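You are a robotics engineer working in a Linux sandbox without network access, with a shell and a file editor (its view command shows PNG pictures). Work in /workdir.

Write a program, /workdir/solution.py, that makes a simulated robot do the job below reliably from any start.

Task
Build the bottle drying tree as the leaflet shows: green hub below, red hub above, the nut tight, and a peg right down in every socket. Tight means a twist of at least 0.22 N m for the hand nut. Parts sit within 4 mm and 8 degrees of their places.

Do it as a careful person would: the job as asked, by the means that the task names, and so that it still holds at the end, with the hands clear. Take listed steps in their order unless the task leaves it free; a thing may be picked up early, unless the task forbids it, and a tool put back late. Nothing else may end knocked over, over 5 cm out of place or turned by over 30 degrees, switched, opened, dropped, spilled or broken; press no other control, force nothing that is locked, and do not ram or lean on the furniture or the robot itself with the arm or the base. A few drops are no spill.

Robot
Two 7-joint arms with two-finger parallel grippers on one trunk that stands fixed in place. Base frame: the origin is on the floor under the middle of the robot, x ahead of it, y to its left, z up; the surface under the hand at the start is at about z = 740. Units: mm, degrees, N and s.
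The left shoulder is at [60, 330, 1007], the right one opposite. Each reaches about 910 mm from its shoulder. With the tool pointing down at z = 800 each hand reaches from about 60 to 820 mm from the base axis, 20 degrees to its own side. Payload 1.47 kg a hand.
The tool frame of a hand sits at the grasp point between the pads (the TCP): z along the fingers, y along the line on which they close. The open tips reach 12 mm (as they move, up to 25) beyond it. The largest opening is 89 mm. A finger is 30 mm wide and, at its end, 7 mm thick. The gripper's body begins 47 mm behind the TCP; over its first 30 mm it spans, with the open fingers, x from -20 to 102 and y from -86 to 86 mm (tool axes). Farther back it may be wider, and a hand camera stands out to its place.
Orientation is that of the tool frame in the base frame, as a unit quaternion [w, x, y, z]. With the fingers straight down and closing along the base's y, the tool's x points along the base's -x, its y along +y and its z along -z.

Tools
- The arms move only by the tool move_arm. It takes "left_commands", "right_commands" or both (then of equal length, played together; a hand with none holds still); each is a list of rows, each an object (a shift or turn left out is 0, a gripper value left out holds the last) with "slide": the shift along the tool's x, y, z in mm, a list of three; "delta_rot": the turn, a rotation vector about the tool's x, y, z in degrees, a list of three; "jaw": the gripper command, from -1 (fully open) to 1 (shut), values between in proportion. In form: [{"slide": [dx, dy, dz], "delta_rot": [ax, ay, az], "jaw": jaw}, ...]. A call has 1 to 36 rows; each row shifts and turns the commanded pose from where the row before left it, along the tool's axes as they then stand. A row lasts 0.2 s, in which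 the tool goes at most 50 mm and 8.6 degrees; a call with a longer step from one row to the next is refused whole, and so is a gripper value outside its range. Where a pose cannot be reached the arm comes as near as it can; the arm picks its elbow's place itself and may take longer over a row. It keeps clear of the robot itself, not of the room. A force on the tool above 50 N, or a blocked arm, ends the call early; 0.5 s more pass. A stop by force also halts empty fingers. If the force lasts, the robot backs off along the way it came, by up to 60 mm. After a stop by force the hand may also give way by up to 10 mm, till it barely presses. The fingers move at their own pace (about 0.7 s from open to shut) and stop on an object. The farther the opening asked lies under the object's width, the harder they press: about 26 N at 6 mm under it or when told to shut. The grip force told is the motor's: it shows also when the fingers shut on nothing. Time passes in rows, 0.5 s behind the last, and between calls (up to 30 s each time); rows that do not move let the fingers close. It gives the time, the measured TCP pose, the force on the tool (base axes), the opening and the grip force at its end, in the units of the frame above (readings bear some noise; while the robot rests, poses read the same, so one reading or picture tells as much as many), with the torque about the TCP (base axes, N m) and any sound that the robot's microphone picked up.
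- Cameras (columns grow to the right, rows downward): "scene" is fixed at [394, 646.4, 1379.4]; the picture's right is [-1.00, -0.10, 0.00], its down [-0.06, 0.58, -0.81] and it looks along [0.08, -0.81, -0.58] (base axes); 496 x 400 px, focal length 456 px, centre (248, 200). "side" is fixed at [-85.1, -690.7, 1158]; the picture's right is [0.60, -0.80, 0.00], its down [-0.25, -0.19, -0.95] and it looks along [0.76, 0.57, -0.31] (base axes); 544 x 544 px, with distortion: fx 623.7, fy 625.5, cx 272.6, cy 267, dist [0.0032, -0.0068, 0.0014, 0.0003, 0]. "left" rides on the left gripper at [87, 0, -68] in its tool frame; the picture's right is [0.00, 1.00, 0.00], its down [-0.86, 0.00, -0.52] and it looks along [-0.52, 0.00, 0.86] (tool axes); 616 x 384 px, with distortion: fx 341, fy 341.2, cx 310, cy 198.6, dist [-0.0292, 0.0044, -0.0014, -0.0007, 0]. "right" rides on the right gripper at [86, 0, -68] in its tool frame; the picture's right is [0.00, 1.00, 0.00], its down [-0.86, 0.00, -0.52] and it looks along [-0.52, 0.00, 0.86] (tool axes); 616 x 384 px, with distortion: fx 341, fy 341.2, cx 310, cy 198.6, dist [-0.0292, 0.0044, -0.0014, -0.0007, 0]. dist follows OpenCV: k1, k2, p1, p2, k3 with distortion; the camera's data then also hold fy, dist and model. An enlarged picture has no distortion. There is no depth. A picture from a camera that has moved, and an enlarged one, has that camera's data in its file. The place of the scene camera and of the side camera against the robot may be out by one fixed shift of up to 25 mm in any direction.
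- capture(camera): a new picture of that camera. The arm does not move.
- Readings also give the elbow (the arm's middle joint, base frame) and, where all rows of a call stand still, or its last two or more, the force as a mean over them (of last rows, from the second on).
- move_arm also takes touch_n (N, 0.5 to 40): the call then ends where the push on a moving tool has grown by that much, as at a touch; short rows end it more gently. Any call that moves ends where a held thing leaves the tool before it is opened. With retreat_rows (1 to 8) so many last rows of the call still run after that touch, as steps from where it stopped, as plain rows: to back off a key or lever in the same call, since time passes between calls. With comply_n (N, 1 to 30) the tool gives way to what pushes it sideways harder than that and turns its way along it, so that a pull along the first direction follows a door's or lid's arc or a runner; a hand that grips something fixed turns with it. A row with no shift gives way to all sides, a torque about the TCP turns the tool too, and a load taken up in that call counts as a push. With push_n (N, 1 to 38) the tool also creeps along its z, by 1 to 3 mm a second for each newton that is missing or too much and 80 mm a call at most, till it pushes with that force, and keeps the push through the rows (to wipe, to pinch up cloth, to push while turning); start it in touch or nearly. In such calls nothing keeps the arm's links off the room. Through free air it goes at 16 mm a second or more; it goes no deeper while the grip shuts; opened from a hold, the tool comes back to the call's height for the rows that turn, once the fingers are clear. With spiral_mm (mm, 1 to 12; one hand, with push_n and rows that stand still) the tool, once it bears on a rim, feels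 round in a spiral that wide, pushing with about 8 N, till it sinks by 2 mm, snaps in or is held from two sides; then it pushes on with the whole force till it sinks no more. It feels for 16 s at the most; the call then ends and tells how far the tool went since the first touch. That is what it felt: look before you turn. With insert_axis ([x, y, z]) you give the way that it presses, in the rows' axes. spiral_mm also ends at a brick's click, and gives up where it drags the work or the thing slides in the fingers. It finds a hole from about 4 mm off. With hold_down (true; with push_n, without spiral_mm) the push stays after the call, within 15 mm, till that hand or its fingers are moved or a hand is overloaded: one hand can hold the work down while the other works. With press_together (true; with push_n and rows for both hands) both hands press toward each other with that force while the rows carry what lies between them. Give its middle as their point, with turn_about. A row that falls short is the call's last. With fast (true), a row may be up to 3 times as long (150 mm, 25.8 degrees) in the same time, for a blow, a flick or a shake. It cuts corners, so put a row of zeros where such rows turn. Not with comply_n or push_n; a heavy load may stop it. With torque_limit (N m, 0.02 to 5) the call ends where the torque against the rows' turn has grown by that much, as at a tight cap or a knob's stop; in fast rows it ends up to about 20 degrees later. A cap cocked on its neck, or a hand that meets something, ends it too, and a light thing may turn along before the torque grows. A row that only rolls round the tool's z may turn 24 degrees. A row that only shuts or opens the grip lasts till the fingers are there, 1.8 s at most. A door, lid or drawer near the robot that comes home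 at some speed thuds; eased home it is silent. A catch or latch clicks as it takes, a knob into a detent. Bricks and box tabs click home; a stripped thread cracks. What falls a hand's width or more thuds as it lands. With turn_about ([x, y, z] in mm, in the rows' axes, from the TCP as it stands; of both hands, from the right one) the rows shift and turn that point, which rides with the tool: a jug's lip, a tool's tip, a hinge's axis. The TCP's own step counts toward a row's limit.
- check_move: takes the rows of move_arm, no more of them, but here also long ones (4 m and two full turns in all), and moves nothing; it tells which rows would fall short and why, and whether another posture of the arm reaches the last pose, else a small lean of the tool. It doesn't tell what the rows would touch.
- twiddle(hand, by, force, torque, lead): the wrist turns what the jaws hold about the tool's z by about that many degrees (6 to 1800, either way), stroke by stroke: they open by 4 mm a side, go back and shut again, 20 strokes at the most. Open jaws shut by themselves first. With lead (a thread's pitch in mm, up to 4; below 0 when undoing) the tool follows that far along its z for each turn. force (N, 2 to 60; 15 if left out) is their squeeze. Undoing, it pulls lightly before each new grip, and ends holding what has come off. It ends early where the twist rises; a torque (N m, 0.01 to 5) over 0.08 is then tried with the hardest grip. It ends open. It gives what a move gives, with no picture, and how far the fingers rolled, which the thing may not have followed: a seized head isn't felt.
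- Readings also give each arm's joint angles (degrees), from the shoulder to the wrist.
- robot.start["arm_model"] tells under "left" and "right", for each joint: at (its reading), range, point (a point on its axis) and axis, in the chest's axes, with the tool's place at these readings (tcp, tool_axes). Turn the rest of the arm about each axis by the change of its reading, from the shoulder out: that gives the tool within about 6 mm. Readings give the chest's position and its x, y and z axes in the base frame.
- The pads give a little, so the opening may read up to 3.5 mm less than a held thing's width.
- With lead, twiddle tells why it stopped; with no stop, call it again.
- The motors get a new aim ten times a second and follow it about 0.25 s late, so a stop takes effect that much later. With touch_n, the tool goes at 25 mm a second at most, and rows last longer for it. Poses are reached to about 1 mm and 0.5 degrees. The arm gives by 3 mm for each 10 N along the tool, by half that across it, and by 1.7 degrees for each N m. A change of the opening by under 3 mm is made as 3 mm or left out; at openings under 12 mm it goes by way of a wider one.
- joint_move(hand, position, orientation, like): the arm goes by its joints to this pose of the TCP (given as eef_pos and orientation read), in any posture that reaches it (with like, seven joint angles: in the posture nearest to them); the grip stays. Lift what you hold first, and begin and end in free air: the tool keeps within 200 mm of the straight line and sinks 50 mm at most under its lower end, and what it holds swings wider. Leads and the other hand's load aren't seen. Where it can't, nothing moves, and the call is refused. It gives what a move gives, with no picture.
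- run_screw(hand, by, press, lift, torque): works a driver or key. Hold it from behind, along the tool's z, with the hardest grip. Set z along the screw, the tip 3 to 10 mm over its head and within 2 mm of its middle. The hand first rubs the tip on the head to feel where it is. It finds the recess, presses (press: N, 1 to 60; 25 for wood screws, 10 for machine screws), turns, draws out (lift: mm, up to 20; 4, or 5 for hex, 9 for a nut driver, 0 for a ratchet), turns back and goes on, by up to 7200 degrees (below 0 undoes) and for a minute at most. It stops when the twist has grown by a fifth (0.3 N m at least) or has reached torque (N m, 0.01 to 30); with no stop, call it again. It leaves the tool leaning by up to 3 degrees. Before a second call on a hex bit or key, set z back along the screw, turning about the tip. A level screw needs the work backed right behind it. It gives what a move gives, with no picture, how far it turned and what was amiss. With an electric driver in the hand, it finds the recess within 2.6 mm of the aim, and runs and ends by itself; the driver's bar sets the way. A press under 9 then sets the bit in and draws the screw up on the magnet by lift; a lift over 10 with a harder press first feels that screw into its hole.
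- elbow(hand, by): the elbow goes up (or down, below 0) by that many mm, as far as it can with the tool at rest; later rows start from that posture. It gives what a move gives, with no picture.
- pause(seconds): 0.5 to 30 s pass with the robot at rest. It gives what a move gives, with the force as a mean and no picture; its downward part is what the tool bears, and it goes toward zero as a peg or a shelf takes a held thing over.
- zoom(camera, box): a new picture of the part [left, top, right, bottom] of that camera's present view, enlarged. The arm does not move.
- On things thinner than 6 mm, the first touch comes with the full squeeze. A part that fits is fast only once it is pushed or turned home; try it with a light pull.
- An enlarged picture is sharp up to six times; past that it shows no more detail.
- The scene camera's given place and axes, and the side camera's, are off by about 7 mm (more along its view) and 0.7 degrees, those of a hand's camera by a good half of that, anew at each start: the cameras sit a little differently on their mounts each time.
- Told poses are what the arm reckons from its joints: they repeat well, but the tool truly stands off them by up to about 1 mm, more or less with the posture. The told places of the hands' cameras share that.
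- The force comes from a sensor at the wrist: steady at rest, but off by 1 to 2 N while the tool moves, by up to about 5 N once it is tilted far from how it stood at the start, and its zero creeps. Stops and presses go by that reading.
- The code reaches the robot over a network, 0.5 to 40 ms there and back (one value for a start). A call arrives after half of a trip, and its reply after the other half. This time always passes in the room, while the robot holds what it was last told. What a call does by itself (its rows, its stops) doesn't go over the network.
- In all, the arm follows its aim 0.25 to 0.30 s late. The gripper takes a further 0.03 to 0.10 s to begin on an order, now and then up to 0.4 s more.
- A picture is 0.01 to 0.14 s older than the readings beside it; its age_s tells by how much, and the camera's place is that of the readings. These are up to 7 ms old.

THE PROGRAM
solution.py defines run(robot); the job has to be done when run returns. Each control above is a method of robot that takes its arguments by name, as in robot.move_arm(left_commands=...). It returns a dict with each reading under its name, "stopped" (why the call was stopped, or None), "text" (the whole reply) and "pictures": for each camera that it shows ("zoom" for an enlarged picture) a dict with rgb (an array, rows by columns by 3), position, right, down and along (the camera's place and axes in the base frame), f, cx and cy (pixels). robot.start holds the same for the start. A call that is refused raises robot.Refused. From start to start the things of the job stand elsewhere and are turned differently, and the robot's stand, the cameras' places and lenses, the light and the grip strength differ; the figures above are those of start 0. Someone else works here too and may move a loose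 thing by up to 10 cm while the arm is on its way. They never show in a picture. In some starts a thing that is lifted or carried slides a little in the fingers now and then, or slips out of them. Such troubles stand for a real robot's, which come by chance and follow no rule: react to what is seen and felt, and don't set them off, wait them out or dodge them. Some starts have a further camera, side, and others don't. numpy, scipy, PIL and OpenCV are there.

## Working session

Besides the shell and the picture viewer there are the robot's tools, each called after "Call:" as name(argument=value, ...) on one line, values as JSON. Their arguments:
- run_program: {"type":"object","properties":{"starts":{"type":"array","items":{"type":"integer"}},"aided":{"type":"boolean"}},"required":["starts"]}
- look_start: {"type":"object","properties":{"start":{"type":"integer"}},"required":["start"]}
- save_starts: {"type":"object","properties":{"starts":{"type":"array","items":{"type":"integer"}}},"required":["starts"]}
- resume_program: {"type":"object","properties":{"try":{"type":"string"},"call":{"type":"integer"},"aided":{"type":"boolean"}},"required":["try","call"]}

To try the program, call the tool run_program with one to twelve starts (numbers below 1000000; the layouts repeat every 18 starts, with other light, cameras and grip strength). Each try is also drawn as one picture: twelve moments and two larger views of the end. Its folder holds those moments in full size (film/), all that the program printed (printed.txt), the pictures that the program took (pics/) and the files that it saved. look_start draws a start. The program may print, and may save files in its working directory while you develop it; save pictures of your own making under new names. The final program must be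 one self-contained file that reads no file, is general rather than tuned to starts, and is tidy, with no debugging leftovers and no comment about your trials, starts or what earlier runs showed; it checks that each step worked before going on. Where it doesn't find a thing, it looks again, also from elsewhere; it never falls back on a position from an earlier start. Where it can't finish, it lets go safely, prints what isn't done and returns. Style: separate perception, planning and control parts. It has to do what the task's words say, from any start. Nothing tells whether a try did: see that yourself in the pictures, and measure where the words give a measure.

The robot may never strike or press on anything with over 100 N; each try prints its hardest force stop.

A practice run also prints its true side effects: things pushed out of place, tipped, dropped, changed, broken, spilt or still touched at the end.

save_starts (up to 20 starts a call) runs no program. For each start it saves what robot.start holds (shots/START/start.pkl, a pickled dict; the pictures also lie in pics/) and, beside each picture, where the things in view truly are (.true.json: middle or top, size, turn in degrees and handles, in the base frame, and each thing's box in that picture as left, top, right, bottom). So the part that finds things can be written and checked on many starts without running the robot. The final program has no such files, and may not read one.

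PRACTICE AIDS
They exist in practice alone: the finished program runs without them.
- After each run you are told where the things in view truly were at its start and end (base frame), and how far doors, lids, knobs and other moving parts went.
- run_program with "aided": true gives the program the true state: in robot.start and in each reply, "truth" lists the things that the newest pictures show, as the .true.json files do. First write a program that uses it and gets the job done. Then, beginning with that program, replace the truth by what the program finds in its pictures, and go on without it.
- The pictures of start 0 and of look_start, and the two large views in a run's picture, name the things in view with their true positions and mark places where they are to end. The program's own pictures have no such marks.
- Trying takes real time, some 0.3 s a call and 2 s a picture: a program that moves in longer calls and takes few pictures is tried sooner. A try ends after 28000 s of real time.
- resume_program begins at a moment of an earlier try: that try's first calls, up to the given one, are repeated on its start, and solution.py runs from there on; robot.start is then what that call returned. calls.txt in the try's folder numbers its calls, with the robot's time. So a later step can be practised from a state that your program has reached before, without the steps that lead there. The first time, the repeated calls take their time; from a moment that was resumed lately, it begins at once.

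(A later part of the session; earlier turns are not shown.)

```bash
cd /workdir; cat src/20_fit.py src/30_find.py src/35_bench.py
```

```text
# ======================================================================================
# Perception: pictures, and fitting the edges of a shape to them
# ======================================================================================

EDGE_SPACING, FAINT_EDGE, CLEAR_EDGE = 1.5, 0.008, 0.02
GOOD_SUPPORT, SURE_SUPPORT = 0.6, 0.85


class View:
    """A picture without lens distortion, the pose of its camera, and the (shape, pose) of what blocks its sight."""

    def __init__(self, picture, pose, blockers=()):
        self.pose, self.blockers = pose, list(blockers)
        self.f, self.centre = float(picture["f"]), np.array([picture["cx"], picture["cy"]], float)
        self.rgb = np.asarray(picture["rgb"], np.uint8)
        self.size = np.array(self.rgb.shape[1::-1])
        if picture.get("dist") is not None:
            ideal = np.array([[self.f, 0, self.centre[0]], [0, self.f, self.centre[1]], [0, 0, 1]])
            lens = ideal.copy()
            lens[1, 1] = picture.get("fy", self.f)
            maps = cv2.initUndistortRectifyMap(lens, np.asarray(picture["dist"], float), None, ideal,
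                                               tuple(self.size.tolist()), cv2.CV_32FC1)
            self.rgb = cv2.remap(self.rgb, *maps, cv2.INTER_LINEAR, borderMode=cv2.BORDER_REPLICATE)

    def project(self, points, pose=None):
        """Pixels and depths of points; pose stands in for the camera's own."""
        local = place(inverse(self.pose if pose is None else pose), points)
        depth = np.maximum(local[..., 2], 1.0)
        return self.f * local[..., :2] / depth[..., None] + self.centre, depth

    def contains(self, pixels, margin=0.0):
        return np.all((pixels >= margin) & (pixels <= self.size - 1 - margin), -1)

    def at_depth(self, pixel, depth):
        return place(self.pose, np.r_[(pixel - self.centre) / self.f, 1.0] * depth)

    def on_level(self, pixel, z):
        """Where the ray through the pixel meets the level z."""
        drop = self.at_depth(pixel, 1.0)[2] - self.pose[2, 3]
        return self.at_depth(pixel, (z - self.pose[2, 3]) / min(drop, -1e-3))

    def bring_out_wood(self):
        """Trades brightness for hue, in which a peg differs from the table and from its own shadow."""
        colour = self.rgb.astype(np.float32) + 15
        hue = np.log(colour) @ np.float32([1, -1.35, 0.35])
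        self.rgb = np.dstack([0.3 * colour + 80, np.minimum(300 * (hue - np.median(hue)), 90)])

    def blocked(self, points, grow):
        """Which points lie behind one of the blockers, these grown by so many mm."""
        hidden = np.zeros(len(points), bool)
        for shape, pose in self.blockers:
            hidden |= shape.hides(place(inverse(pose), points), place(inverse(pose), self.pose[:3, 3]), grow)
        return hidden

    def edges_of(self, shape, pose, margin=0.5):
        """The shape's edge points in sight, margin mm inside the picture: points, pixels, normals, px per mm."""
        eye = place(inverse(pose), self.pose[:3, 3])
        points, directions = shape.outline(eye)
        pixels, depth = self.project(place(pose, points))
        along = self.project(place(pose, points + 0.1 * directions))[0] - pixels
        scale = self.f / np.median(depth)
        seen = self.contains(pixels, margin * scale) & ~shape.hides(points, eye, -0.05)
        seen &= length(along) > 0.012 * self.f / depth
        seen = np.flatnonzero(seen & ~self.blocked(place(pose, points), 0.8))
        seen = seen[np.unique(pixels[seen] // (EDGE_SPACING * scale) @ [1, 1e4], return_index=True)[1]]
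        normals = unit(along[:, ::-1] * [1, -1])
        return points[seen], pixels[seen], normals[seen], scale

    def edge_candidates(self, pixels, normals, reach, scale):
        """Offsets (px) and contrasts of the colour edges along each normal, out to reach px on either side."""
        step = max(0.5, reach / 24)
        blur = max(0.8, 0.7 * step, 0.13 * scale)
        image = cv2.GaussianBlur(self.rgb.astype(np.float32), (0, 0), blur)
        offsets = np.arange(-math.ceil(reach / step) - 2, math.ceil(reach / step) + 3) * step
        spots = pixels[:, None] + offsets[None, :, None] * normals[:, None]
        sideways = 2 * blur * (normals[:, ::-1] * [1, -1])[:, None]
        colours = np.mean([cv2.remap(image, (spots + k * sideways).astype(np.float32), None, cv2.INTER_CUBIC,
                                     borderMode=cv2.BORDER_REPLICATE) for k in range(-2, 3)], 0)
        change = length(colours[:, 2:] - colours[:, :-2]) / (2 * step) * max(1.0, 0.85 * blur)
        contrast = change / (length(colours).mean(1, keepdims=True) + 40)
        before, here, after = contrast[:, :-2], contrast[:, 1:-1], contrast[:, 2:]
        peak = (here > before) & (here >= after) & (here > FAINT_EDGE) & (here > 0.2 * here.max(1, keepdims=True))
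        between = 0.5 * (before - after) / np.minimum(before - 2 * here + after, -1e-9)
        return offsets[2:-2] + np.clip(between, -1, 1) * step, peak * here


def clarity(contrast):
    return contrast ** 2 / (contrast ** 2 + CLEAR_EDGE ** 2)


def borne_out(views, shape, pose):
    """Which of the shape's edge points the views bear out; their share is called the pose's support."""
    found = []
    for view in views:
        _, pixels, normals, scale = view.edges_of(shape, pose)
        if len(pixels) >= 12:
            tolerance = max(1.0, 0.3 * scale)
            places, contrasts = view.edge_candidates(pixels, normals, 4 * tolerance, scale)
            on_edge = (contrasts * (np.abs(places) < tolerance)).max(1)
            found += list(on_edge > np.minimum(0.9 * contrasts.max(1), CLEAR_EDGE))
    return np.array(found or [False])


class Guess:
    """A pose, and how far it may be off along and about the axes of a pivot (a pose in the thing's frame).

    A change is six such amounts.
    """

    def __init__(self, pose, span, pivot=np.eye(4)):
        self.pose, self.span, self.pivot = pose, np.asarray(span, float), pivot

    def after(self, change):
        return self.pose @ self.pivot @ nudge(change) @ inverse(self.pivot)

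    def slopes(self, view, points, change):
        """The pixels of the thing's points, and how they move with each of the six amounts."""
        pixels = view.project(place(self.after(change + 0.01 * np.eye(7, 6)), points))[0]
        return pixels[6], (pixels[:6] - pixels[6]) / 0.01

    def shifted_to(self, view, point, pixel, change):
        """The change, with the likeliest shift added that brings the thing's point to that pixel."""
        now, slopes = self.slopes(view, point, change)
        gain = self.span[:3, None] ** 2 * slopes[:3]
        return change + np.r_[gain @ np.linalg.solve(slopes[:3].T @ gain + 9 * np.eye(2), pixel - now), 0, 0, 0]


def fit_shape(views, shape, guess, change, reach):
    """Goes on from the change, which may be reach mm off, until the shape's edges lie on those in the views."""
    firmness = (2 / guess.span) ** 2

    def clues(view, reach):
        points, pixels, normals, scale = view.edges_of(shape, guess.after(change))
        if len(points) < 12:
            return None
        window, slopes = max(reach * scale, 3.0), np.sum(guess.slopes(view, points, change)[1] * normals, 2).T
        return (slopes, window) + view.edge_candidates(pixels, normals, window, scale)

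    reaches = [reach, reach]
    while reaches[-1] > 0.6:
        reaches.append(reaches[-1] / 2)
    for reach in reaches:
        evidence, start = list(filter(None, (clues(view, reach) for view in views))), change
        for narrowing in (0.8, 0.6, 0.45, 0.35, 0.3, 0.3):
            stiffness, pull = np.diag(firmness), -change * firmness
            for slopes, window, places, contrasts in evidence:
                gaps, width = places - (slopes @ (change - start))[:, None], narrowing * window
                belief = clarity(contrasts) * np.exp(-0.5 * (gaps / width) ** 2)
                best = np.arange(len(gaps)), belief.argmax(1)
                weighted = slopes.T * belief[best] / (3 * width) ** 2
                stiffness, pull = stiffness + weighted @ slopes, pull + weighted @ gaps[best]
            change = change + np.linalg.solve(stiffness, pull)
    return change


def slide_outlines(view, shape, poses, reach, grain):
    """Slides the outline at each pose over the picture, up to reach mm in steps of grain mm.

    Gives each pose's best score, and the slide (px) that leads to it.
    """
    outlines = [view.edges_of(shape, pose, -reach) for pose in poses]
    shrink = min(1.0, 1 / (grain * outlines[0][3]))
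    image = cv2.resize(view.rgb.astype(np.float32), None, fx=shrink, fy=shrink, interpolation=cv2.INTER_AREA)
    image = cv2.GaussianBlur(image, (0, 0), 0.7)
    across, down = (cv2.Sobel(image, cv2.CV_32F, *order) / 8 for order in ((1, 0), (0, 1)))
    change = np.array([length(math.cos(a) * across + math.sin(a) * down) for a in np.arange(12) * np.pi / 12])
    strongest = change.max(0) + 1e-6
    evidence = (change / strongest) ** 8 * clarity(strongest / (length(image) + 40))
    steps = math.ceil(reach * outlines[0][3] * shrink)
    pad = 2 * steps + 2
    evidence = np.pad(evidence, ((0, 0), (pad, pad), (pad, pad)), constant_values=0.2)
    windows = np.lib.stride_tricks.sliding_window_view(evidence, (2 * steps + 1,) * 2, (1, 2))
    scores, slides = np.zeros(len(poses)), np.zeros((len(poses), 2))
    for i, (_, pixels, normals, _) in enumerate(outlines):
        if len(pixels) >= 12:
            corner = np.rint((pixels + 0.5) * shrink - 0.5).astype(int) + pad - steps
            corner = np.clip(corner, 0, np.array(windows.shape[2:0:-1]) - 1)
            slant = np.rint(np.arctan2(normals[:, 1], normals[:, 0]) * 12 / np.pi).astype(int) % 12
            total = windows[slant, corner[:, 1], corner[:, 0]].sum(0) / (len(pixels) + 30)
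            scores[i], slides[i] = total.max(), np.unravel_index(total.argmax(), total.shape)[::-1]
    return scores, (slides - steps) / shrink


def locate(views, shape, guess, grain=1.0):
    """The pose within the guess's span that the views bear out best, and its support."""
    view, middle, random = views[0], shape.points.mean(0), np.random.default_rng(0)

    def fitted(change):
        change = fit_shape(views, shape, guess, change, 2.5 * grain)
        return borne_out(views, shape, guess.after(change)).mean() - 0.02 * np.sum((change / guess.span) ** 2), change

    support, best = fitted(np.zeros(6))
    for share in (1, 0.3, 1, 0.3):
        if support > SURE_SUPPORT:
            break
        centre = best * (share < 1)
        pixel = guess.slopes(view, middle, centre)[0]
        changes = [guess.shifted_to(view, middle, pixel, centre + share * guess.span * random.uniform(-1, 1, 6))
                   for _ in range(80)]
        scores, slides = slide_outlines(view, shape, guess.after(np.array(changes)), share * max(guess.span[:3]), grain)
        fits = [fitted(guess.shifted_to(view, middle, pixel + slides[i], changes[i])) for i in np.argsort(-scores)[:3]]
        support, best = max(fits + [(support, best)], key=lambda fit: fit[0])
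    return guess.after(best), support


def locate_held(views, kind, pose):
    """The pose and support of a part between the pads, all in the tool's frame.

    It can slide, tip and roll there, but is taken to have stayed put unless that explains clearly less.
    """
    hold, roll = inverse(pose), 0.1 if kind is PEG else 30
    pads = upright(0, 0, place(hold, 10 * Z)[2], yaw_of(hold @ spin(Z, 90)))
    stayed, slid = (locate(views, kind.shape, Guess(pose, span, pads))
                    for span in ([1.5, 2, 2, 1.5, 1.5, roll / 5], [1.5, 12, 12, 20, 1.5, roll]))
    explained = [borne_out(views, kind.shape, fit[0]).sum() for fit in (stayed, slid)]
    return slid if explained[1] > 1.1 * explained[0] else stayed


def locate_tumbled(views, kind, spot, reach):
    """The pose and support of a part that lies any way up, its middle within reach mm of the spot."""
    view, middle = views[0], shift(kind.height / 2 * Z)
    poses = frame(Rotation.from_quat(np.random.default_rng(0).normal(size=(1500, 4))).as_matrix(), spot)
    poses = poses[np.abs(poses[:, 2, 2]) <= (0.7 if kind is PEG else 1)] @ inverse(middle)
    blockers, view.blockers = view.blockers, []
    scores, slides = slide_outlines(view, kind.shape, poses, reach, 1.5)
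    view.blockers, (pixel, depth), fits = blockers, view.project(spot), []
    for i in np.argsort(-scores)[:16]:
        pose = shift(view.at_depth(pixel + slides[i], depth) - spot) @ poses[i]
        for count, off in ((1, 4.0), (len(views), 12.0)):
            guess = Guess(pose, [20, 20, 20, 25, 25, 25], middle)
            pose = guess.after(fit_shape(views[:count], kind.shape, guess, np.zeros(6), off))
        body = place(pose, kind.balls[:, :3])
        possible = min(each.blocked(body, 1.0).mean() for each in views) < 0.4
        possible &= len(views) == 1 or body[:, 2].min() > TABLE_Z + 3
        fits.append((pose, borne_out(views, kind.shape, pose).mean() * possible))
    return max(fits, key=lambda fit: fit[1])


# ======================================================================================
# Perception: finding things by their colour, and telling how they stand
# ======================================================================================

CELL = 4.0
FIELD = np.stack(np.meshgrid(np.arange(150, 1300, CELL), np.arange(-900, 900, CELL), indexing="ij"), -1)


def sort_colours(rgb):
    """Masks of the colours that matter. They are judged against the table's, which cancels light and cast."""
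    colour = cv2.GaussianBlur(rgb.astype(np.float32), (0, 0), 1.0) + 6
    green = colour[..., 1]
    red, blue = np.log(colour[..., 0] / green), np.log(colour[..., 2] / green)
    yellowest = blue <= np.percentile(blue, 25)
    red, blue = red - np.median(red[yellowest]), blue - np.median(blue[yellowest])
    table = ((np.abs(red) < 0.1) & (blue < 0.2)).astype(np.float32)
    light = np.log(green * (cv2.blur(table, (121, 121)) + 0.01)
                   / (cv2.blur(green * table, (121, 121)) + 0.01 * np.median(green[yellowest])))
    grey = (blue > 0.28) & (np.abs(red + 0.16) < 0.2)
    return {"table": table, "green": red < -0.4, "red": red > 0.5, "grey": grey, "white": grey & (light > -0.3),
            "black": grey & (light < -0.55), "wood": (red > 0.05) & (red < 0.3) & (blue > 0.05) & (blue < 0.33),
            "tan": np.abs(red + 0.35 * blue - 0.13) < 0.07}


def offsets_within(radius):
    steps = np.arange(-(radius // CELL), radius // CELL + 1) * CELL
    return np.stack(np.meshgrid(steps, steps, indexing="ij"), -1)


def share_under(layer, stencil):
    return cv2.filter2D(layer, -1, (stencil / stencil.sum()).astype(np.float32), borderType=cv2.BORDER_CONSTANT)


class Chart:
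    """A wide view, sorted by colour and laid out over the table as if seen from above."""

    def __init__(self, view):
        self.view, self.masks = view, sort_colours(view.rgb)

    def layer(self, colour, height=0.0):
        """Which cells of FIELD show the colour at that height over the table, and which are in sight."""
        points = np.dstack([FIELD, np.full(FIELD.shape[:2], TABLE_Z + height)])
        pixels = self.view.project(points)[0]
        seen = self.view.contains(pixels, 2)
        seen[seen] = ~self.view.blocked(points[seen], 3.0)
        shown = cv2.remap(self.masks[colour].astype(np.float32), pixels.astype(np.float32), None, cv2.INTER_LINEAR)
        return shown * seen, seen.astype(np.float32)

    def spots(self, kind):
        """Places where a patch of the kind's colour and size lies on the table, the likeliest first."""
        colour, radius, height = kind.patch
        (shown, seen), table = self.layer(colour, height), self.layer("table", height)[0]
        away = length(offsets_within(radius + 32))
        inside, around = away <= radius, (away > radius + 10) & (away <= radius + 32)
        in_sight = share_under(seen, around) + 1e-3
        score = share_under(shown, inside) + share_under(0.4 * (table - seen) - shown, around) / in_sight
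        score *= (share_under(seen, inside) > 0.9) & (in_sight > 0.6)
        found = []
        while score.max() > 0.35 and len(found) < 3:
            best = FIELD[np.unravel_index(score.argmax(), score.shape)]
            near = length(FIELD - best) < 2 * radius
            found.append(np.r_[FIELD[near & (score > score.max() - 0.05)].mean(0), TABLE_Z])
            score[near] = 0
        return found

    def blobs(self, kind):
        """Places close enough together to cover all that shows of the kind's colour."""
        colour, radius, height = kind.patch
        shown, disc, found = self.layer(colour, height)[0], length(offsets_within(radius)) <= radius, []
        while (area := share_under(shown, disc) * disc.sum() * CELL ** 2).max() > 400:
            near = length(FIELD - FIELD[np.unravel_index(area.argmax(), area.shape)]) < radius + 18
            found.append(np.r_[np.average(FIELD[near], 0, shown[near]), TABLE_Z + height])
            shown[near] = 0
        return found


def merged_layer(charts, colour):
    shown, seen = np.sum([chart.layer(colour) for chart in charts], 0)
    return shown / np.maximum(seen, 1)


def table_outline(charts):
    """Corners of the smallest convex patch that holds all that was seen of the table."""
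    bare = cv2.morphologyEx((merged_layer(charts, "table") > 0.45).astype(np.uint8), cv2.MORPH_OPEN, np.ones((11, 11)))
    return cv2.convexHull(FIELD[bare > 0].astype(np.float32))


def wall_behind(outline):
    """The upright plane (normal, offset) through the table's far edge."""
    toward_robot = rotate(spin(Z, wrap(cv2.minAreaRect(outline)[2], 90)), -X)
    return toward_robot, (outline[:, 0] @ toward_robot[:2]).min()


def find_leaflet(charts):
    """The leaflet's pose, from the long straight edge where white meets the table; None if it does not show."""
    white, table = merged_layer(charts, "white"), merged_layer(charts, "table")
    offsets, best_score, guess = offsets_within(LEAFLET_WIDTH / 2 + 70), 0.2, None
    for yaw in np.arange(-60, 60, 2.0):
        back, across = np.moveaxis(offsets @ spin(Z, yaw)[:2, :2], -1, 0)
        inside = (np.abs(back - 10) < 10) & (np.abs(across) < LEAFLET_WIDTH / 2)
        before = (np.abs(back + 10) < 10) & (np.abs(across) < LEAFLET_WIDTH / 2)
        score = share_under(white, inside) * share_under(table, before)
        for side in (-1, 1):
            beside = (np.abs(back - 20) < 20) & (np.abs(side * across - LEAFLET_WIDTH / 2 - 30) < 30)
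            score *= np.clip(2 * share_under(table, beside), 0.5, 1)
        if score.max() > best_score:
            best_score, (x, y) = score.max(), FIELD[np.unravel_index(score.argmax(), score.shape)]
            guess = Guess(upright(x, y, TABLE_Z, yaw), [16, 40, 4, 0.2, 0.2, 4])
    return guess and guess.after(fit_shape([chart.view for chart in charts], LEAFLET.shape, guess, np.zeros(6), 15))


def solve_mount(sightings):
    """How a camera sits off its told place, from sightings (told camera pose, hub in the camera's frame).

    Gives the correction, and by how much (mm) the sightings still disagree.
    """
    told, seen = np.swapaxes(sightings, 0, 1)
    seen, first = seen @ shift(40 * Z), told[0] @ seen[0]

    def misfit(values):
        misses = inverse(upright(*values[6:]) @ shift(40 * Z)) @ told @ nudge(values[:6]) @ seen
        return np.r_[misses[:, :3, 3].ravel() / 0.4, turn_of(misses).ravel() / 0.3,
                     values[:6] / [4, 4, 4, 0.5, 0.5, 0.5], (values[8] - TABLE_Z) / 0.5]

    solution = least_squares(misfit, np.r_[np.zeros(6), first[:3, 3], yaw_of(first)], loss="soft_l1", f_scale=2.0)
    return nudge(solution.x[:6]), 0.4 * np.abs(solution.fun[:3 * len(told)]).max()


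# ======================================================================================
# What is believed of the workplace
# ======================================================================================


class Bench:
    """What is believed of the table and of the things on it."""

    def __init__(self):
        self.things, self.outline = [], None

    def planes(self):
        """Until the table has been looked over, all up to above the tallest part counts as taken."""
        return [(Z, TABLE_Z + 225)] if self.outline is None else [(Z, TABLE_Z), wall_behind(self.outline)]

    def all(self, kind):
        return [thing for thing in self.things if thing.kind is kind]

    def one(self, kind):
        return next(iter(self.all(kind)), None)

    def riding_on(self, holder):
        return [thing for thing in self.things if thing.holder is holder]

    def loose(self, kind):
        return [thing for thing in self.all(kind) if thing.holder in [None] + self.all(BLOCK)]

    def lose(self, part):
        part.put(part.pose)
        part.astray = True

    def regain(self, part, pose):
        """Notes where a part that was astray has been found."""
        kind, middle = part.kind, shift(part.kind.height / 2 * Z)
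        if kind is SPACER and pose[2, 2] < 0:
            pose = pose @ end_for_end(kind)
        if kind is PEG:
            ends = place(pose, [[0, 0, 0], [0, 0, PEG_LENGTH]])
            if ends[:, 2].max() < TABLE_Z + 9:
                ends[:, 2] = TABLE_Z + kind.width / 2
            pose = frame_along(ends[1] - ends[0], ends.mean(0)) @ inverse(middle)
        part.put(pose)
        part.astray = False
        if not part.tumbled:
            part.put(upright(*pose[:2, 3], TABLE_Z, yaw_of(pose)))

    def placed(self, without=()):
        return [thing for thing in self.things if thing not in without and not thing.astray]

    def balls(self, without=()):
        return np.vstack([thing.balls() for thing in self.placed(without)] + [np.zeros((0, 4))])

    def seat_on_post(self, kind):
        return Seat(kind, shift(SEAT_Z[kind.name] * Z), self.one(DISH), STUD_Z - SEAT_Z[kind.name])

    def seats_for_pegs(self, holder):
        if holder.kind is BLOCK:
            return [Seat(PEG, hole, holder, HOLE_DEPTH) for hole in BLOCK_HOLES]
        return [Seat(PEG, mouth @ shift(-SOCKET_DEPTH * Z), holder, SOCKET_DEPTH) for mouth in holder.kind.mouths]

    def occupant(self, seat):
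        riders = [thing for thing in self.riding_on(seat.holder) if thing.kind is seat.kind]
        return next((thing for thing in riders if length((inverse(seat.local) @ thing.local)[:2, 3]) < 8), None)

    def empty_holes(self, holders=(BLOCK,)):
        seats = [seat for thing in self.things if thing.kind in holders for seat in self.seats_for_pegs(thing)]
        return [seat for seat in seats if not self.occupant(seat)]

    def empty_seats_near(self, part):
        """The seats into which the part may have got from where it was last, the nearest first."""
        seats = self.empty_holes((BLOCK, GREEN_HUB, RED_HUB)) if part.kind is PEG else [self.seat_on_post(part.kind)]
        away = [length((seat.pose - part.pose)[:2, 3]) for seat in seats]
        return [seats[i] for i in np.argsort(away) if away[i] < 120]

    def inset(self, spot):
        """How far the spot lies inside the table's edge; below 0 also behind the leaflet's foot."""
        inset = cv2.pointPolygonTest(self.outline, tuple(map(float, spot[:2])), True)
        for leaflet in self.all(LEAFLET):
            back, across, _ = place(inverse(leaflet.pose), spot)
            inset = min(inset, max(-back, abs(across) - LEAFLET_WIDTH / 2))
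        return inset

    def seats_on_table(self, part, tips=(0,)):
        """Seats with room all round, the handiest first, in which the part is tipped by 0 or +-90 degrees."""
        spots = np.transpose(grid(np.arange(300, 700, 40.0), np.arange(-400, 440, 40.0), [TABLE_Z]))
        kind, balls = part.kind, self.balls([part])
        balls[:, 2] = TABLE_Z
        room = np.minimum(distances(spots, balls), [self.inset(spot) for spot in spots])
        order = np.argsort(length(spots[:, :2] - [420, 0]) - 3 * np.minimum(room, 80))
        lies = [shift((kind.width if tip else kind.height) / 2 * Z) @ spin(Y, tip) @ shift(-kind.height / 2 * Z)
                for tip in tips]
        return [Seat(kind, shift(spot), lie=lie) for spot in spots[order][room[order] > 50][:12] for lie in lies]
```

```bash
cd /workdir; cat src/40_plan.py src/45_errands.py
```

```text
# ======================================================================================
# Planning: postures, clearances, routes and paths
# ======================================================================================

EASY_POSTURE = np.array([0, -20, 0, 120, 0, 80, 0.0])


class Kinematics:
    """One arm's joints; every method works on many postures at once."""

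    def __init__(self, model, chest):
        self.at = np.array(model["at"], float)
        self.points, self.axes = place(chest, model["point"]), unit(rotate(chest, model["axis"]))
        self.tool = chest @ frame(Rotation.from_matrix(np.transpose(model["tool_axes"])).as_matrix(), model["tcp"])
        low, high = np.transpose(model["range"])
        self.low = np.maximum(low + 12, [-140, -100, -130, 28, -150, -70, -180])
        self.high = np.minimum(high - 12, [140, 100, 130, 162, 150, 135, 180])
        self.shoulder = self.points[0]

    def forward(self, joints):
        """Tool poses, and a point on and the direction of each joint's axis."""
        angles = np.radians(np.atleast_2d(joints) - self.at)[..., None, None]
        axes, origin = np.tile(np.eye(3), (len(angles), 1, 1)), np.zeros((len(angles), 3))
        points, directions = [], []
        for i in range(7):
            points.append(axes @ self.points[i] + origin)
            directions.append(axes @ self.axes[i])
            cross = np.cross(np.eye(3), self.axes[i])
            axes = axes @ (np.eye(3) + np.sin(angles[:, i]) * cross + (1 - np.cos(angles[:, i])) * (cross @ cross))
            origin = points[-1] - axes @ self.points[i]
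        return frame(axes, origin) @ self.tool, np.stack(points, 1), np.stack(directions, 1)

    def slopes(self, joints):
        tools, points, directions = self.forward(joints)
        return tools, np.concatenate([np.cross(directions, tools[:, None, :3, 3] - points) / 300, directions], 2)

    def solve(self, targets, joints, rounds=30):
        """Postures near the given ones that reach the targets, and which of them do."""
        joints, active = np.array(joints, float), np.arange(len(targets))
        for _ in range(rounds):
            tools, slopes = self.slopes(joints[active])
            error = np.c_[(targets[active, :3, 3] - tools[:, :3, 3]) / 300,
                          np.radians(turn_of(targets[active] @ inverse(tools)))]
            short = np.abs(error).max(1) > 1e-3
            active, error, slopes = active[short], error[short], slopes[short]
            if not len(active):
                break
            stiffness = np.swapaxes(slopes, 1, 2) @ slopes + 2e-3 * np.eye(6)
            step = np.degrees(slopes @ np.linalg.solve(stiffness, error[..., None]))[..., 0]
            joints[active] += step * np.minimum(1, 20 / (np.abs(step[:, :6]).max(1, keepdims=True) + 1e-9))
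            joints[:, :6] = np.clip(joints[:, :6], self.low[:6], self.high[:6])
        return joints, ~np.isin(np.arange(len(targets)), active)

    def first_guess(self, targets, swivel):
        wrists = place(targets, [0, 0, -250.0]) - self.shoulder
        joints = np.tile(EASY_POSTURE, (len(targets), 1))
        joints[:, 0] = np.sign(self.axes[0, 2]) * np.degrees(np.arctan2(wrists[:, 1], wrists[:, 0])) - swivel
        joints[:, 1:3] = 10, swivel
        tools, _, directions = self.forward(joints)
        rest = inverse(tools) @ targets
        roll = np.degrees(np.arctan2(rest[:, 1, 0] - rest[:, 0, 1], rest[:, 0, 0] + rest[:, 1, 1]))
        joints[:, 6] = roll * np.sign(np.sum(directions[:, 6] * tools[:, :3, 2], 1))
        return joints

    def strain(self, joints):
        """Grows toward joint limits, a stretched arm, a twisted posture and a wrist on the other arm's side."""
        room = np.minimum(joints - self.low, self.high - joints)
        weakest = np.linalg.svd(self.slopes(joints)[1], compute_uv=False)[:, -1]
        across = np.minimum(0, self.forward(joints)[1][:, 4, 1] / self.shoulder[1])
        return (np.sum(np.maximum(0, 1 - room / 25) ** 2, 1) + 2 * np.maximum(0, 1 - weakest / 0.25) ** 2
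                + (joints[:, 2] / 120) ** 2 + (joints[:, 4] / 150) ** 2 + 2 * across ** 2
                + np.where(room.min(1) < 0, np.inf, 0))

    def link_balls(self, joints):
        """Centres of balls along the arm, from the flange to the shoulder, and their radii."""
        tools, points, directions = self.forward(joints)
        wrist, elbow = points[:, 4], points[:, 3]
        forearm = directions[:, 4] * np.sum((elbow - wrist) * directions[:, 4], 1, keepdims=True)
        centres = [place(tools, [0, 0, -200.0]), place(tools, [0, 0, -255.0]), wrist, wrist + 0.2 * forearm,
                   wrist + 0.4 * forearm, wrist + 0.6 * forearm, (wrist + 0.6 * forearm + elbow) / 2, elbow,
                   (2 * elbow + points[:, 0]) / 3, (elbow + 2 * points[:, 0]) / 3]
        return tools, np.stack(centres, 1), np.array([50, 55, 65, 60, 55, 60, 75, 80, 70, 70.0])


def distances(points, balls):
    """Distances from points (any leading shape) to the nearest of the balls."""
    if not len(balls):
        return np.full(points.shape[:-1], np.inf)
    flat, centres = points.reshape(-1, 3), balls[:, :3]
    squares = np.sum(flat ** 2, 1)[:, None] - 2 * flat @ centres.T + np.sum(centres ** 2, 1)
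    return (np.sqrt(np.maximum(squares, 0)) - balls[:, 3]).min(1).reshape(points.shape[:-1])


class Obstacles:
    """What an arm has to keep clear of: balls, planes (normal, offset) and its own foot."""

    def __init__(self, balls, planes=(), foot=np.zeros((0, 4))):
        self.balls, self.planes, self.foot = balls, list(planes), foot

    def above_planes(self, points):
        heights = [points @ normal - offset for normal, offset in self.planes]
        return np.min(heights + [np.full(points.shape[:-1], np.inf)], 0)

    def ball_clearance(self, centres, radii):
        return (np.minimum(distances(centres, self.balls), self.above_planes(centres)) - radii).min(-1)

    def hand_clearance(self, tools, opening):
        """The hand's distance from everything at each tool pose; it is exact up to 50 mm."""
        boxes, balls = hand_boxes(opening), np.vstack([self.balls, self.foot])
        corners = np.vstack([box.corners() * [1, side, 1] for box in boxes for side in (1, -1)])
        clearance = np.minimum(self.above_planes(place(tools, corners)).min(1), 50.0)
        local = place(inverse(tools), balls[:, :3])
        local[..., 1] = np.abs(local[..., 1])
        outside = np.maximum(corners.min(0) - local, local - corners.max(0)).max(2) - balls[:, 3]
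        which, near = np.nonzero(outside < 50)
        local = local[which, near]
        gaps = [length(np.maximum(0, np.maximum(box.low - local, local - box.high))) for box in boxes]
        np.minimum.at(clearance, which, np.min(gaps, 0) - balls[near, 3])
        return clearance

    def clearance(self, kinematics, joints, opening, load=None):
        """Clearance of arm, hand and load (balls in the tool's frame) in each posture."""
        tools, centres, radii = kinematics.link_balls(joints)
        hand = place(tools, [[0, 0, 0], [90, 0, -85], [0, 0, -100.0]])
        folded = length(hand[:, :, None] - centres[:, None, 4:]).min((1, 2)) - 110
        gaps = [self.hand_clearance(tools, opening), self.ball_clearance(centres, radii + 10), folded,
                (distances(centres[:, :4], self.foot) - radii[:4]).min(1)]
        if load is not None:
            carried = place(tools, load[:, :3])
            gaps += [self.ball_clearance(carried, load[:, 3]), (distances(carried, self.foot) - load[:, 3]).min(1)]
        return np.min(gaps, 0)


def rate_routes(kinematics, routes, opening, obstacles, load=None, margin=1.2):
    """Costs of routes (any array of lists of tool poses) and the posture in which to enter each.

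    A route is entered from free air at its first pose, with the load; its last pose is the tightest.
    """
    costs, entries = np.full(routes.shape[:-3], np.inf), np.zeros(routes.shape[:-3] + (7,))
    routes = routes.reshape((-1,) + routes.shape[-3:])
    chosen = np.flatnonzero(length(place(routes, [0, 0, -250.0]) - kinematics.shoulder).max(1) < 735)
    chosen = chosen[obstacles.hand_clearance(routes[chosen, -1], opening) > margin]
    if not len(chosen):
        return costs, entries
    joints = np.vstack([kinematics.first_guess(routes[chosen, -1], swivel) for swivel in (0, -55, 55)])
    chosen = np.tile(chosen, 3)
    worst = np.zeros(len(chosen))
    for stop in reversed(range(routes.shape[1])):
        joints, reached = kinematics.solve(routes[chosen, stop], joints)
        if stop == routes.shape[1] - 1:
            joints[:, 6] = wrap(joints[:, 6])
        clearance = obstacles.clearance(kinematics, joints, opening, None if stop else load)
        worst = np.maximum(worst, kinematics.strain(joints) + 1.5 * np.maximum(0, 1 - clearance / 15) ** 2)
        keep = reached & np.isfinite(worst) & (clearance > (margin if stop else 5 * margin))
        chosen, joints, worst = chosen[keep], joints[keep], worst[keep]
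        if not len(chosen):
            break
    for i in np.argsort(-worst):
        costs.flat[chosen[i]], entries.reshape(-1, 7)[chosen[i]] = worst[i], joints[i]
    return costs, entries


def joint_paths(kinematics, start, goal, opening, obstacles, load=None):
    """Yields lists of postures that lead from start to goal through free air.

    Branches grow from both ends, mostly upward, until two of them can be joined.
    """
    ends = np.array([start, goal])
    end_points = kinematics.forward(ends)[0][:, :3, 3]
    end_gaps = obstacles.clearance(kinematics, ends, opening, load)

    def clear(joints):
        away = length(kinematics.forward(joints)[0][:, None, :3, 3] - end_points)
        needed = np.minimum(30, (np.minimum(end_gaps, 20) - 3 + 0.12 * away).min(1))
        return obstacles.clearance(kinematics, joints, opening, load) >= needed

    def free(a, b):
        steps = np.linspace(a, b, 5 + int(np.abs((b - a) * [1, 1, 1, 1, 0.7, 0.7, 0.3]).sum() / 3))
        return clear(steps[2::5]).all() and clear(steps).all()

    def shoots(branches, aim):
        stems = [branches[i] for i in random.integers(len(branches), size=20)]
        tips = np.array([stem[-1] for stem in stems])
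        sizes = random.choice([0.3, 1.0], (20, 1))
        tips += sizes * (aim - tips) * random.uniform(-0.4, 0.5, (20, 1)).clip(0)
        tools = shift(sizes * random.uniform([-160, -160, -20], [120, 160, 260], (20, 3))) @ kinematics.forward(tips)[0]
        tools[:, 2, 3] = np.minimum(tools[:, 2, 3], TABLE_Z + 450)
        tips = np.clip(kinematics.solve(tools, tips, 10)[0], kinematics.low, kinematics.high)
        return [stem + [tip] for stem, tip, ok in zip(stems, tips, clear(tips)) if ok and free(stem[-1], tip)]

    random, outward, inward = np.random.default_rng(0), [[start]], [[goal]]
    for _ in range(14):
        pairs = list(itertools.product(outward, inward))
        pairs = [pairs[i] for i in random.permutation(len(pairs))[:60]]
        for out, back in sorted(pairs, key=lambda pair: length(np.diff(pair[0] + pair[1][::-1], axis=0)).sum()):
            if free(out[-1], back[-1]):
                yield out[1:] + back[::-1]
        outward += shoots(outward, goal)
        inward += shoots(inward, start)


# ======================================================================================
# Planning: grips, and which arm takes which part where
# ======================================================================================


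def grips(height, azimuths, tilts, pads=((0, 10),)):
    """Holds, which are tool poses in a part's frame: a point (x, z) of the pads lies on the part's axis at height.

    A positive tilt raises the camera's side of the hand.
    """
    azimuths, tilts = grid(azimuths, tilts)
    aims = shift(height * Z) @ spin(Z, azimuths) @ FINGERS_DOWN @ spin(Y, tilts)
    return np.vstack([aims @ shift([-x, 0, -z]) for x, z in pads])


def either_way(most):
    return np.arange(-most, most + 1, 15.0)


# For fitting, the post has to pass the gripper's body, the nut has to turn about the tool's z,
# and a peg must not hide its own tip from the camera.
QUARTER, ALL_ROUND = np.arange(0, 90, 22.5), np.arange(0, 360, 20.0)
FITTING_GRIPS = {GREEN_HUB: grips(58, QUARTER, [-42, -48]), SPACER: grips(31, QUARTER, [-36, -44]),
                 RED_HUB: grips(57, QUARTER, [0, -15, -30, -45]), NUT: grips(14, [0], [0], [(0, 14)]),
                 PEG: grips(98, [0], [-45, -30, -15, 0, 15, 30, 65])}
# Only the end or a corner of the pads gets round a peg that lies flat.
FALLEN_PEG_GRIPS = np.vstack([FITTING_GRIPS[PEG], grips(85, [0], [-90, 90], [(0, 21.3)]),
                              grips(100, [0], [-60, -45, -30], [(12.5, 22.3)]),
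                              grips(85, [0], [55, 70], [(-12.5, 22.1)])])
SHIFTING_GRIPS = {GREEN_HUB: grips(56, QUARTER, either_way(75), [(0, 10), (0, 18)]),
                  RED_HUB: grips(56, QUARTER, either_way(75), [(0, 10), (0, 18)]),
                  SPACER: grips(29, QUARTER, either_way(60), [(0, 10), (9, 18), (-9, 18)]),
                  NUT: grips(13, [0, 30], either_way(150), [(0, 15), (4, 21), (-4, 21), (10, 19), (-10, 19)]),
                  PEG: np.vstack([FALLEN_PEG_GRIPS, grips(98, [0], [-90, -75, -60, 75, 90])])}
# A nut that lies upside down, or a spacer wedged in the dish, is first laid on its side on the table.
LAYING_GRIPS = {NUT: SHIFTING_GRIPS[NUT],
                SPACER: shift(SPACER_HEIGHT / 2 * Z) @ spin(Y, -90) @ grips(8, [90, 270], either_way(45), [(0, 18)])}
LOOK_DISTANCE, LEAVE_DISTANCE, LIFT, HOVER = 80.0, 60.0, 60.0, 18.0


def twins(kind):
    """The turns about its own axis that leave a part looking the same."""
    return spin(Z, ALL_ROUND if kind is PEG else np.arange(0, 360, kind.period))


def likenesses(part):
    """The twins, and for a fallen part whose ends are alike also those turned end for end."""
    reversible = part.tumbled and part.kind in (PEG, SPACER)
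    return np.vstack([twins(part.kind)] + reversible * [end_for_end(part.kind) @ twins(part.kind)])


def backed_off(tools, distance):
    return tools @ shift(-distance * Z)


def width_in(kind, hold):
    return kind.height if abs(hold[2, 1]) > 0.7 else kind.width


def opening_for(kind, hold):
    return width_in(kind, hold) + (12 if kind is NUT else 18)


def awkwardness(holds):
    """Grows as a hold leans, and as the part's axis passes wide of the pads' middle."""
    return (angle_between(holds[:, :3, 2], -Z) / 100) ** 2 + (length(place(holds, 10 * Z)[:, :2]) / 12) ** 2


def way_out(part):
    return Z if part.holder is None else part.pose[:3, 2]


def pick_routes(part, holds):
    """Routes [hold, likeness]: look, come near, lift, grip."""
    tools = part.pose @ likenesses(part)[None] @ holds[:, None]
    lifted = shift(LIFT * way_out(part)) @ tools
    return np.stack([backed_off(tools, LOOK_DISTANCE), backed_off(tools, 30), lifted, tools], 2)


def put_routes(seat, holds):
    """Routes [hold, twin]: hover, half way in, leave, home."""
    tools = twins(seat.kind)[None] @ seat.lie @ holds[:, None]
    heights = (seat.depth + HOVER, seat.depth / 2, 0) if seat.holder else (HOVER, HOVER / 2, 4)
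    above, half_way, home = (seat.pose @ shift(height * Z) @ tools for height in heights)
    return np.stack([above, half_way, backed_off(home, LEAVE_DISTANCE), home], 2)


# The shut finger tips on a peg's end: flat, or with the edge that leads.
PRESSING_HOLDS = np.vstack([grips(PEG_LENGTH, ALL_ROUND, [tilt], [(-14.5 * np.sign(tilt), tip_reach(0))])
                            for tilt in (0, -25, 25, -50, 50, -70, 70)])


def press_routes(seat, gap):
    """Routes [hold]: stand off, come to within gap of the seated peg's end, press."""
    return np.stack([seat.pose @ shift(height * Z) @ PRESSING_HOLDS for height in (gap + 20, gap)], 1)


@dataclass
class Errand:
    """An arm takes a part by a hold that also serves to put it in a seat."""
    cost: float
    arm: object = None
    part: Thing = None
    hold: np.ndarray = None
    seat: Seat = None


def plan_errands(arms, obstacles_for, parts, seats, holds, failed):
    """The cheapest errand for each seat (rows) and part (columns).

    obstacles_for(arm, without) gives obstacles. Holds cost more each time that they were used in a failed errand.
    """
    table = [[Errand(np.inf) for _ in parts] for _ in seats]
    opening = opening_for(parts[0].kind, holds[0])
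    for arm in arms:
        dislike = awkwardness(holds) + sum((holds == e.hold).all((1, 2)) for e in failed if e.arm is arm)
        picks = [rate_routes(arm.kinematics, pick_routes(part, holds), opening, obstacles_for(arm, []))[0].min(1)
                 for part in parts]
        usable = np.flatnonzero(np.isfinite(picks).any(0))
        for row, seat in zip(table, seats if len(usable) else []):
            puts = rate_routes(arm.kinematics, put_routes(seat, holds[usable]), opening,
                               obstacles_for(arm, parts if len(parts) == 1 else []))[0].min(1)
            for i, part in enumerate(parts):
                costs = (picks[i] + dislike)[usable] + puts + length(part.middle - arm.kinematics.shoulder) / 1000
                if costs.min() < row[i].cost:
                    row[i] = Errand(costs.min(), arm, part, holds[usable[costs.argmin()]], seat)
    return table


def share_out(table):
    """Errands for as many seats as can be served, each with a part of its own, at the least cost in all."""
    rows, columns = linear_sum_assignment([[min(errand.cost, 100.0) for errand in row] for row in table])
    return [table[i][j] for i, j in zip(rows, columns) if table[i][j].arm]
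```

```bash
cd /workdir; cat src/50_control.py src/55_crew.py
```

```text
# ======================================================================================
# Control: one arm's motions and pictures
# ======================================================================================


class Setback(Exception):
    """A step did not work out; the message tells what was seen or felt."""


class NoWay(Setback):
    """A move could not be planned, or the robot would not make it."""


class Link:
    """The robot, with its newest readings."""

    def __init__(self, robot):
        self.robot, self.readings = robot, robot.start

    def call(self, control, **arguments):
        try:
            reply = getattr(self.robot, control)(**arguments)
        except self.robot.Refused as refusal:
            raise NoWay(f"{control} was refused: {refusal}") from refusal
        if "left_eef_pos" in reply:
            self.readings = reply
        return reply


def rows_between(start, goal, step, degrees=6.0):
    """Rows of move_arm for a straight way."""
    way, twist = goal[:3, 3] - start[:3, 3], turn_of(inverse(start) @ goal)
    count = max(1, math.ceil(max(length(way) / step, length(twist) / degrees)))
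    return [{"slide": rotate(inverse(start @ turn(twist * i / count)), way / count).tolist(),
             "delta_rot": (twist / count).tolist()} for i in range(count)]


STILL = {"slide": [0, 0, 0]}
MM_PER_NEWTON = 0.2


class Arm:
    """An arm with its gripper and camera; mount is the camera's pose in the tool's frame."""

    def __init__(self, link, side):
        self.link, self.side = link, side
        start = link.robot.start
        chest = frame(np.transpose(start["chest axes"]), start["chest position"])
        self.kinematics = Kinematics(start["arm_model"][side], chest)
        self.rest()
        picture = link.call("capture", camera=side)["pictures"][side]
        axes = Rotation.from_matrix(np.transpose([picture[axis] for axis in ("right", "down", "along")])).as_matrix()
        self.mount = inverse(self.pose) @ frame(axes, picture["position"])
        self.lens = View(picture, self.mount)

    def reading(self, name):
        return np.array(self.link.readings[f"{self.side}_{name}"], float)

    @property
    def pose(self):
        return frame(Rotation.from_quat(np.roll(self.reading("orientation"), -1)).as_matrix(), self.reading("eef_pos"))

    @property
    def joints(self):
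        return self.reading("joint angles")

    @property
    def opening(self):
        return float(self.reading("opening"))

    def holds(self, part):
        """Whether the fingers press on something as wide as the part that rides on this arm."""
        return abs(self.opening - width_in(part.kind, inverse(part.local))) < 7 and self.reading("finger_force") > 5

    def rest(self):
        """Lets the arm come to rest; gives the force on the tool."""
        self.link.call("pause", seconds=0.5)
        return self.reading("mean force")

    def run_rows(self, rows, **options):
        """Gives the reason why the arm stopped early, or None."""
        for first in range(0, len(rows), 36):
            reply = self.link.call("move_arm", **{f"{self.side}_commands": rows[first:first + 36]}, **options)
            if reply["stopped"]:
                return reply["stopped"]
        return None

    def line_to(self, goal, step=20.0, **options):
        return self.run_rows(rows_between(self.pose, goal, step), **options)

    def feel_to(self, goal, limit=6.0):
        """Goes straight to the goal by a way that ought to be free, and stops at a touch."""
        start = self.pose
        stopped = self.line_to(goal, 5.0, touch_n=limit)
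        if stopped and length(self.pose[:3, 3] - goal[:3, 3]) > 2.5:
            if "force" in stopped:
                self.line_to(start, 5.0)
            raise Setback(stopped)

    def settle_on(self, goal, step=15.0, within=0.4):
        """Goes straight to the goal through free air and trims what the arm falls short by."""
        for _ in range(4):
            stopped = self.run_rows(rows_between(self.pose, goal, step) + [STILL])
            rest = inverse(self.pose) @ goal
            miss = max(length(rest[:3, 3]), length(turn_of(rest)))
            if stopped or miss < within:
                break
        if stopped or miss > 2.0:
            raise Setback(f"the {self.side} hand stayed {miss:.1f} off its aim ({stopped})")

    def swing_to(self, joints):
        """Goes to a posture by the joints, in pieces short enough to keep to the planned way."""
        start = self.joints
        pieces = math.ceil(np.max(np.abs(joints - start) / [50, 50, 70, 50, 70, 70, 170]) + 1e-6)
        for posture in np.linspace(start, joints, pieces + 1)[1:]:
            tool = self.kinematics.forward(posture)[0][0]
            reply = self.link.call("joint_move", hand=self.side, position=tool[:3, 3].tolist(), like=posture.tolist(),
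                                   orientation=np.roll(Rotation.from_matrix(tool[:3, :3]).as_quat(), 1).tolist())
            if reply["stopped"]:
                raise Setback(f"the {self.side} arm was stopped: {reply['stopped']}")

    def twiddle(self, angle, torque, lead):
        return self.link.call("twiddle", hand=self.side, by=angle, force=25, torque=torque, lead=lead)["stopped"]

    def twist_felt(self):
        """The torque against a turn about the tool's z, as a mean of several readings."""
        moments = []
        for _ in range(4):
            self.rest()
            moments.append(self.reading("moment"))
        return -np.mean(moments, 0) @ self.pose[:3, 2]

    def tighten(self, torque, push):
        """Winds the wrist back, grips, pushes and turns bit by bit, up to that torque; gives the most that it felt."""
        rolled = self.joints[6] * np.sign(self.kinematics.axes[6] @ self.kinematics.tool[:3, 2])
        self.line_to(self.pose @ spin(Z, min(0.0, 50 - rolled)))
        idle_twist, idle, felt, most = self.twist_felt(), self.rest(), [0.0, 0.0], 0.0
        self.shut()
        while most < torque and len(felt) < 40:
            give = MM_PER_NEWTON * rotate(inverse(self.pose), self.rest() - idle) * [1, 1, 0]
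            angle = 3.0 if felt[-1] < torque / 2 else 1.2
            self.run_rows([{"slide": give.tolist(), "delta_rot": [0, 0, angle]}], push_n=push, hold_down=True)
            felt.append(self.twist_felt() - idle_twist)
            most = max(most, np.mean(felt[-3:]))
        return most

    def open_to(self, opening):
        self.run_rows([{"jaw": float(np.clip(1 - 2 * opening / FULL_OPENING, -1, 1))}])

    def shut(self):
        self.open_to(0.0)

    def view_from(self, picture):
        return View(picture, self.pose @ self.mount, [(fingers_shape(self.opening), self.pose)])

    def look(self):
        return self.view_from(self.link.call("capture", camera=self.side)["pictures"][self.side])

    def sees(self, points):
        """The share of the points that the camera has in its picture."""
        return self.lens.contains(self.lens.project(points, self.pose @ self.mount)[0]).mean()

    def zoom_on(self, points, border=8.0):
        """An enlarged view of the points, with a border (mm) round them."""
        pixels, depths = self.lens.project(points, self.pose @ self.mount)
        border, size = border * self.lens.f / np.median(depths), self.lens.size
        low, high = np.clip(pixels.min(0) - border, 0, size), np.clip(pixels.max(0) + border, 0, size)
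        half = size / 2 * np.clip(np.max((high - low) / size), 1 / 6, 0.95)
        middle = np.clip((low + high) / 2, half, size - half)
        box = np.r_[middle - half, middle + half].round(1).tolist()
        return self.view_from(self.link.call("zoom", camera=self.side, box=box)["pictures"]["zoom"])


LOOKOUT_Z = TABLE_Z + 390
LOOKOUTS = [(320, 400, 0), (420, 190, 0), (280, 180, -20), (400, 430, 20), (410, 300, -25)]


class Crew:
    """Both arms at the bench; takes them from place to place through free air."""

    def __init__(self, robot, bench):
        link = Link(robot)
        self.arms, self.bench = [Arm(link, "left"), Arm(link, "right")], bench

    def other(self, arm):
        return self.arms[arm is self.arms[0]]

    def held_by(self, arm):
        return next(iter(self.bench.riding_on(arm)), None)

    def has_dropped(self, arm):
        return self.held_by(arm) and not arm.holds(self.held_by(arm))

    def note_losses(self):
        for arm in filter(self.held_by, self.arms):
            arm.rest()
            if self.has_dropped(arm):
                self.bench.lose(self.held_by(arm))

    def load(self, arm):
        part = self.held_by(arm)
        return part and part.balls(part.local)

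    def obstacles(self, arm, without=()):
        other = self.other(arm)
        _, centres, radii = other.kinematics.link_balls(other.joints)
        balls = [self.bench.balls([*without, self.held_by(arm)]), np.c_[centres[0], radii],
                 balls_at(place(other.pose, [20, 0, -70.0]), 110)]
        return Obstacles(np.vstack(balls), self.bench.planes(), column(70, -260, 0, 5, shift(arm.kinematics.shoulder)))

    def travel(self, arm, posture):
        for refused in range(4):
            paths = joint_paths(arm.kinematics, arm.joints, posture, arm.opening, self.obstacles(arm), self.load(arm))
            path = next(itertools.islice(paths, refused, None), None)
            if path is None:
                return False
            try:
                for step in path:
                    arm.swing_to(step)
            except NoWay:
                continue
            arm.rest()
            return True
        return False

    def rate(self, arm, routes, opening):
        """Less room is asked for here than in planning ahead, so that a slightly different grip spoils no plan."""
        return rate_routes(arm.kinematics, routes, opening, self.obstacles(arm), self.load(arm), margin=0.0)

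    def enter(self, arm, routes, opening, extra_cost=0.0):
        """Takes the arm to the first pose of the best of the routes; gives that route's number."""
        costs, postures = self.rate(arm, routes, opening)
        costs = costs + extra_cost + length(postures - arm.joints) / 800
        for best in np.argsort(costs)[:3]:
            if np.isfinite(costs[best]) and self.travel(arm, postures[best]):
                return best
        raise NoWay(f"there is no clear way for the {arm.side} arm")

    def handiest(self, arm, seats):
        """The seat to which the arm can best take what it holds, or None."""
        self.stand_back()
        part = self.held_by(arm)
        hold = inverse(part.local)
        costs = [self.rate(arm, put_routes(seat, hold[None]), opening_for(part.kind, hold))[0].min() for seat in seats]
        return seats[np.argmin(costs)] if np.isfinite(costs).any() else None

    def leeway(self, arm):
        """The two tool poses, up to 28 mm to either side, that the hand is free to go to."""
        tools = arm.pose @ shift(np.outer(np.linspace(-28, 28, 9), Y))
        joints, reached = arm.kinematics.solve(tools, np.tile(arm.joints, (9, 1)))
        room = self.obstacles(arm).clearance(arm.kinematics, joints, arm.opening, self.load(arm))
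        free = reached & (room > min(room[4] - 1, 7))
        return [tools[4 + side * np.cumprod(free[4 + side::side]).sum()] for side in (-1, 1)]

    def go_to_lookout(self, arm, number=0):
        """The first lookout is also where an arm waits, clear of the work and of the other arm."""
        (x, y, yaw), side = LOOKOUTS[number], np.sign(arm.kinematics.shoulder[1])
        tool = upright(x, side * y, LOOKOUT_Z, side * yaw) @ FINGERS_DOWN
        if length(arm.pose[:3, 3] - tool[:3, 3]) > 15 or length(turn_of(inverse(tool) @ arm.pose)) > 5:
            self.enter(arm, tool[None, None], arm.opening)
        if not self.held_by(arm) and arm.opening < FULL_OPENING - 5:
            arm.open_to(FULL_OPENING)

    def stand_back(self):
        for arm in sorted(self.arms, key=lambda arm: -arm.pose[1, 3] * arm.kinematics.shoulder[1]):
            self.go_to_lookout(arm)

    def lookouts(self):
        """Takes the cameras to ever more places high over the table; yields the arm each time."""
        self.stand_back()
        for number, arm in itertools.product(range(len(LOOKOUTS)), self.arms):
            with suppress(NoWay):
                self.go_to_lookout(arm, number)
            yield arm

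    def viewpoints(self, point, ranges, slants, arms=None, across=np.zeros(3)):
        """Aims a camera at the point from each range in turn, each time from another side; yields its arm.

        slants are the angles from the upright to choose from; across is a direction not to look along.
        """
        azimuths, slants = grid(ALL_ROUND, slants)
        aims = shift(point) @ spin(Z, azimuths) @ spin(X, 180 - slants)
        sight_lines = place(aims, np.outer(np.arange(60, min(ranges), 15), -Z))
        in_the_way = np.maximum(0, 1 - distances(sight_lines, self.bench.balls()).min(1) / 25)
        costs = 4 * (aims[:, :3, 2] @ across) ** 2 + 4 * in_the_way
        for distance in ranges:
            arm, chosen = self.aim(arms or self.arms, aims @ shift(-distance * Z), costs)
            if arm:
                costs += 6 * np.exp(-length(turn_of(inverse(aims[chosen]) @ aims)) / 45)
                yield arm

    def aim(self, arms, cameras, costs):
        """Brings the nearest camera that can get there to one of those poses; gives its arm and the pose's number."""
        middle = cameras[:, :3, 3].mean(0)
        for arm in sorted(arms, key=lambda arm: (bool(self.held_by(arm)), length(arm.pose[:3, 3] - middle))):
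            with suppress(NoWay):
                self.go_to_lookout(self.other(arm))
                return arm, self.enter(arm, (cameras @ inverse(arm.mount))[:, None], arm.opening, costs)
        return None, None
```

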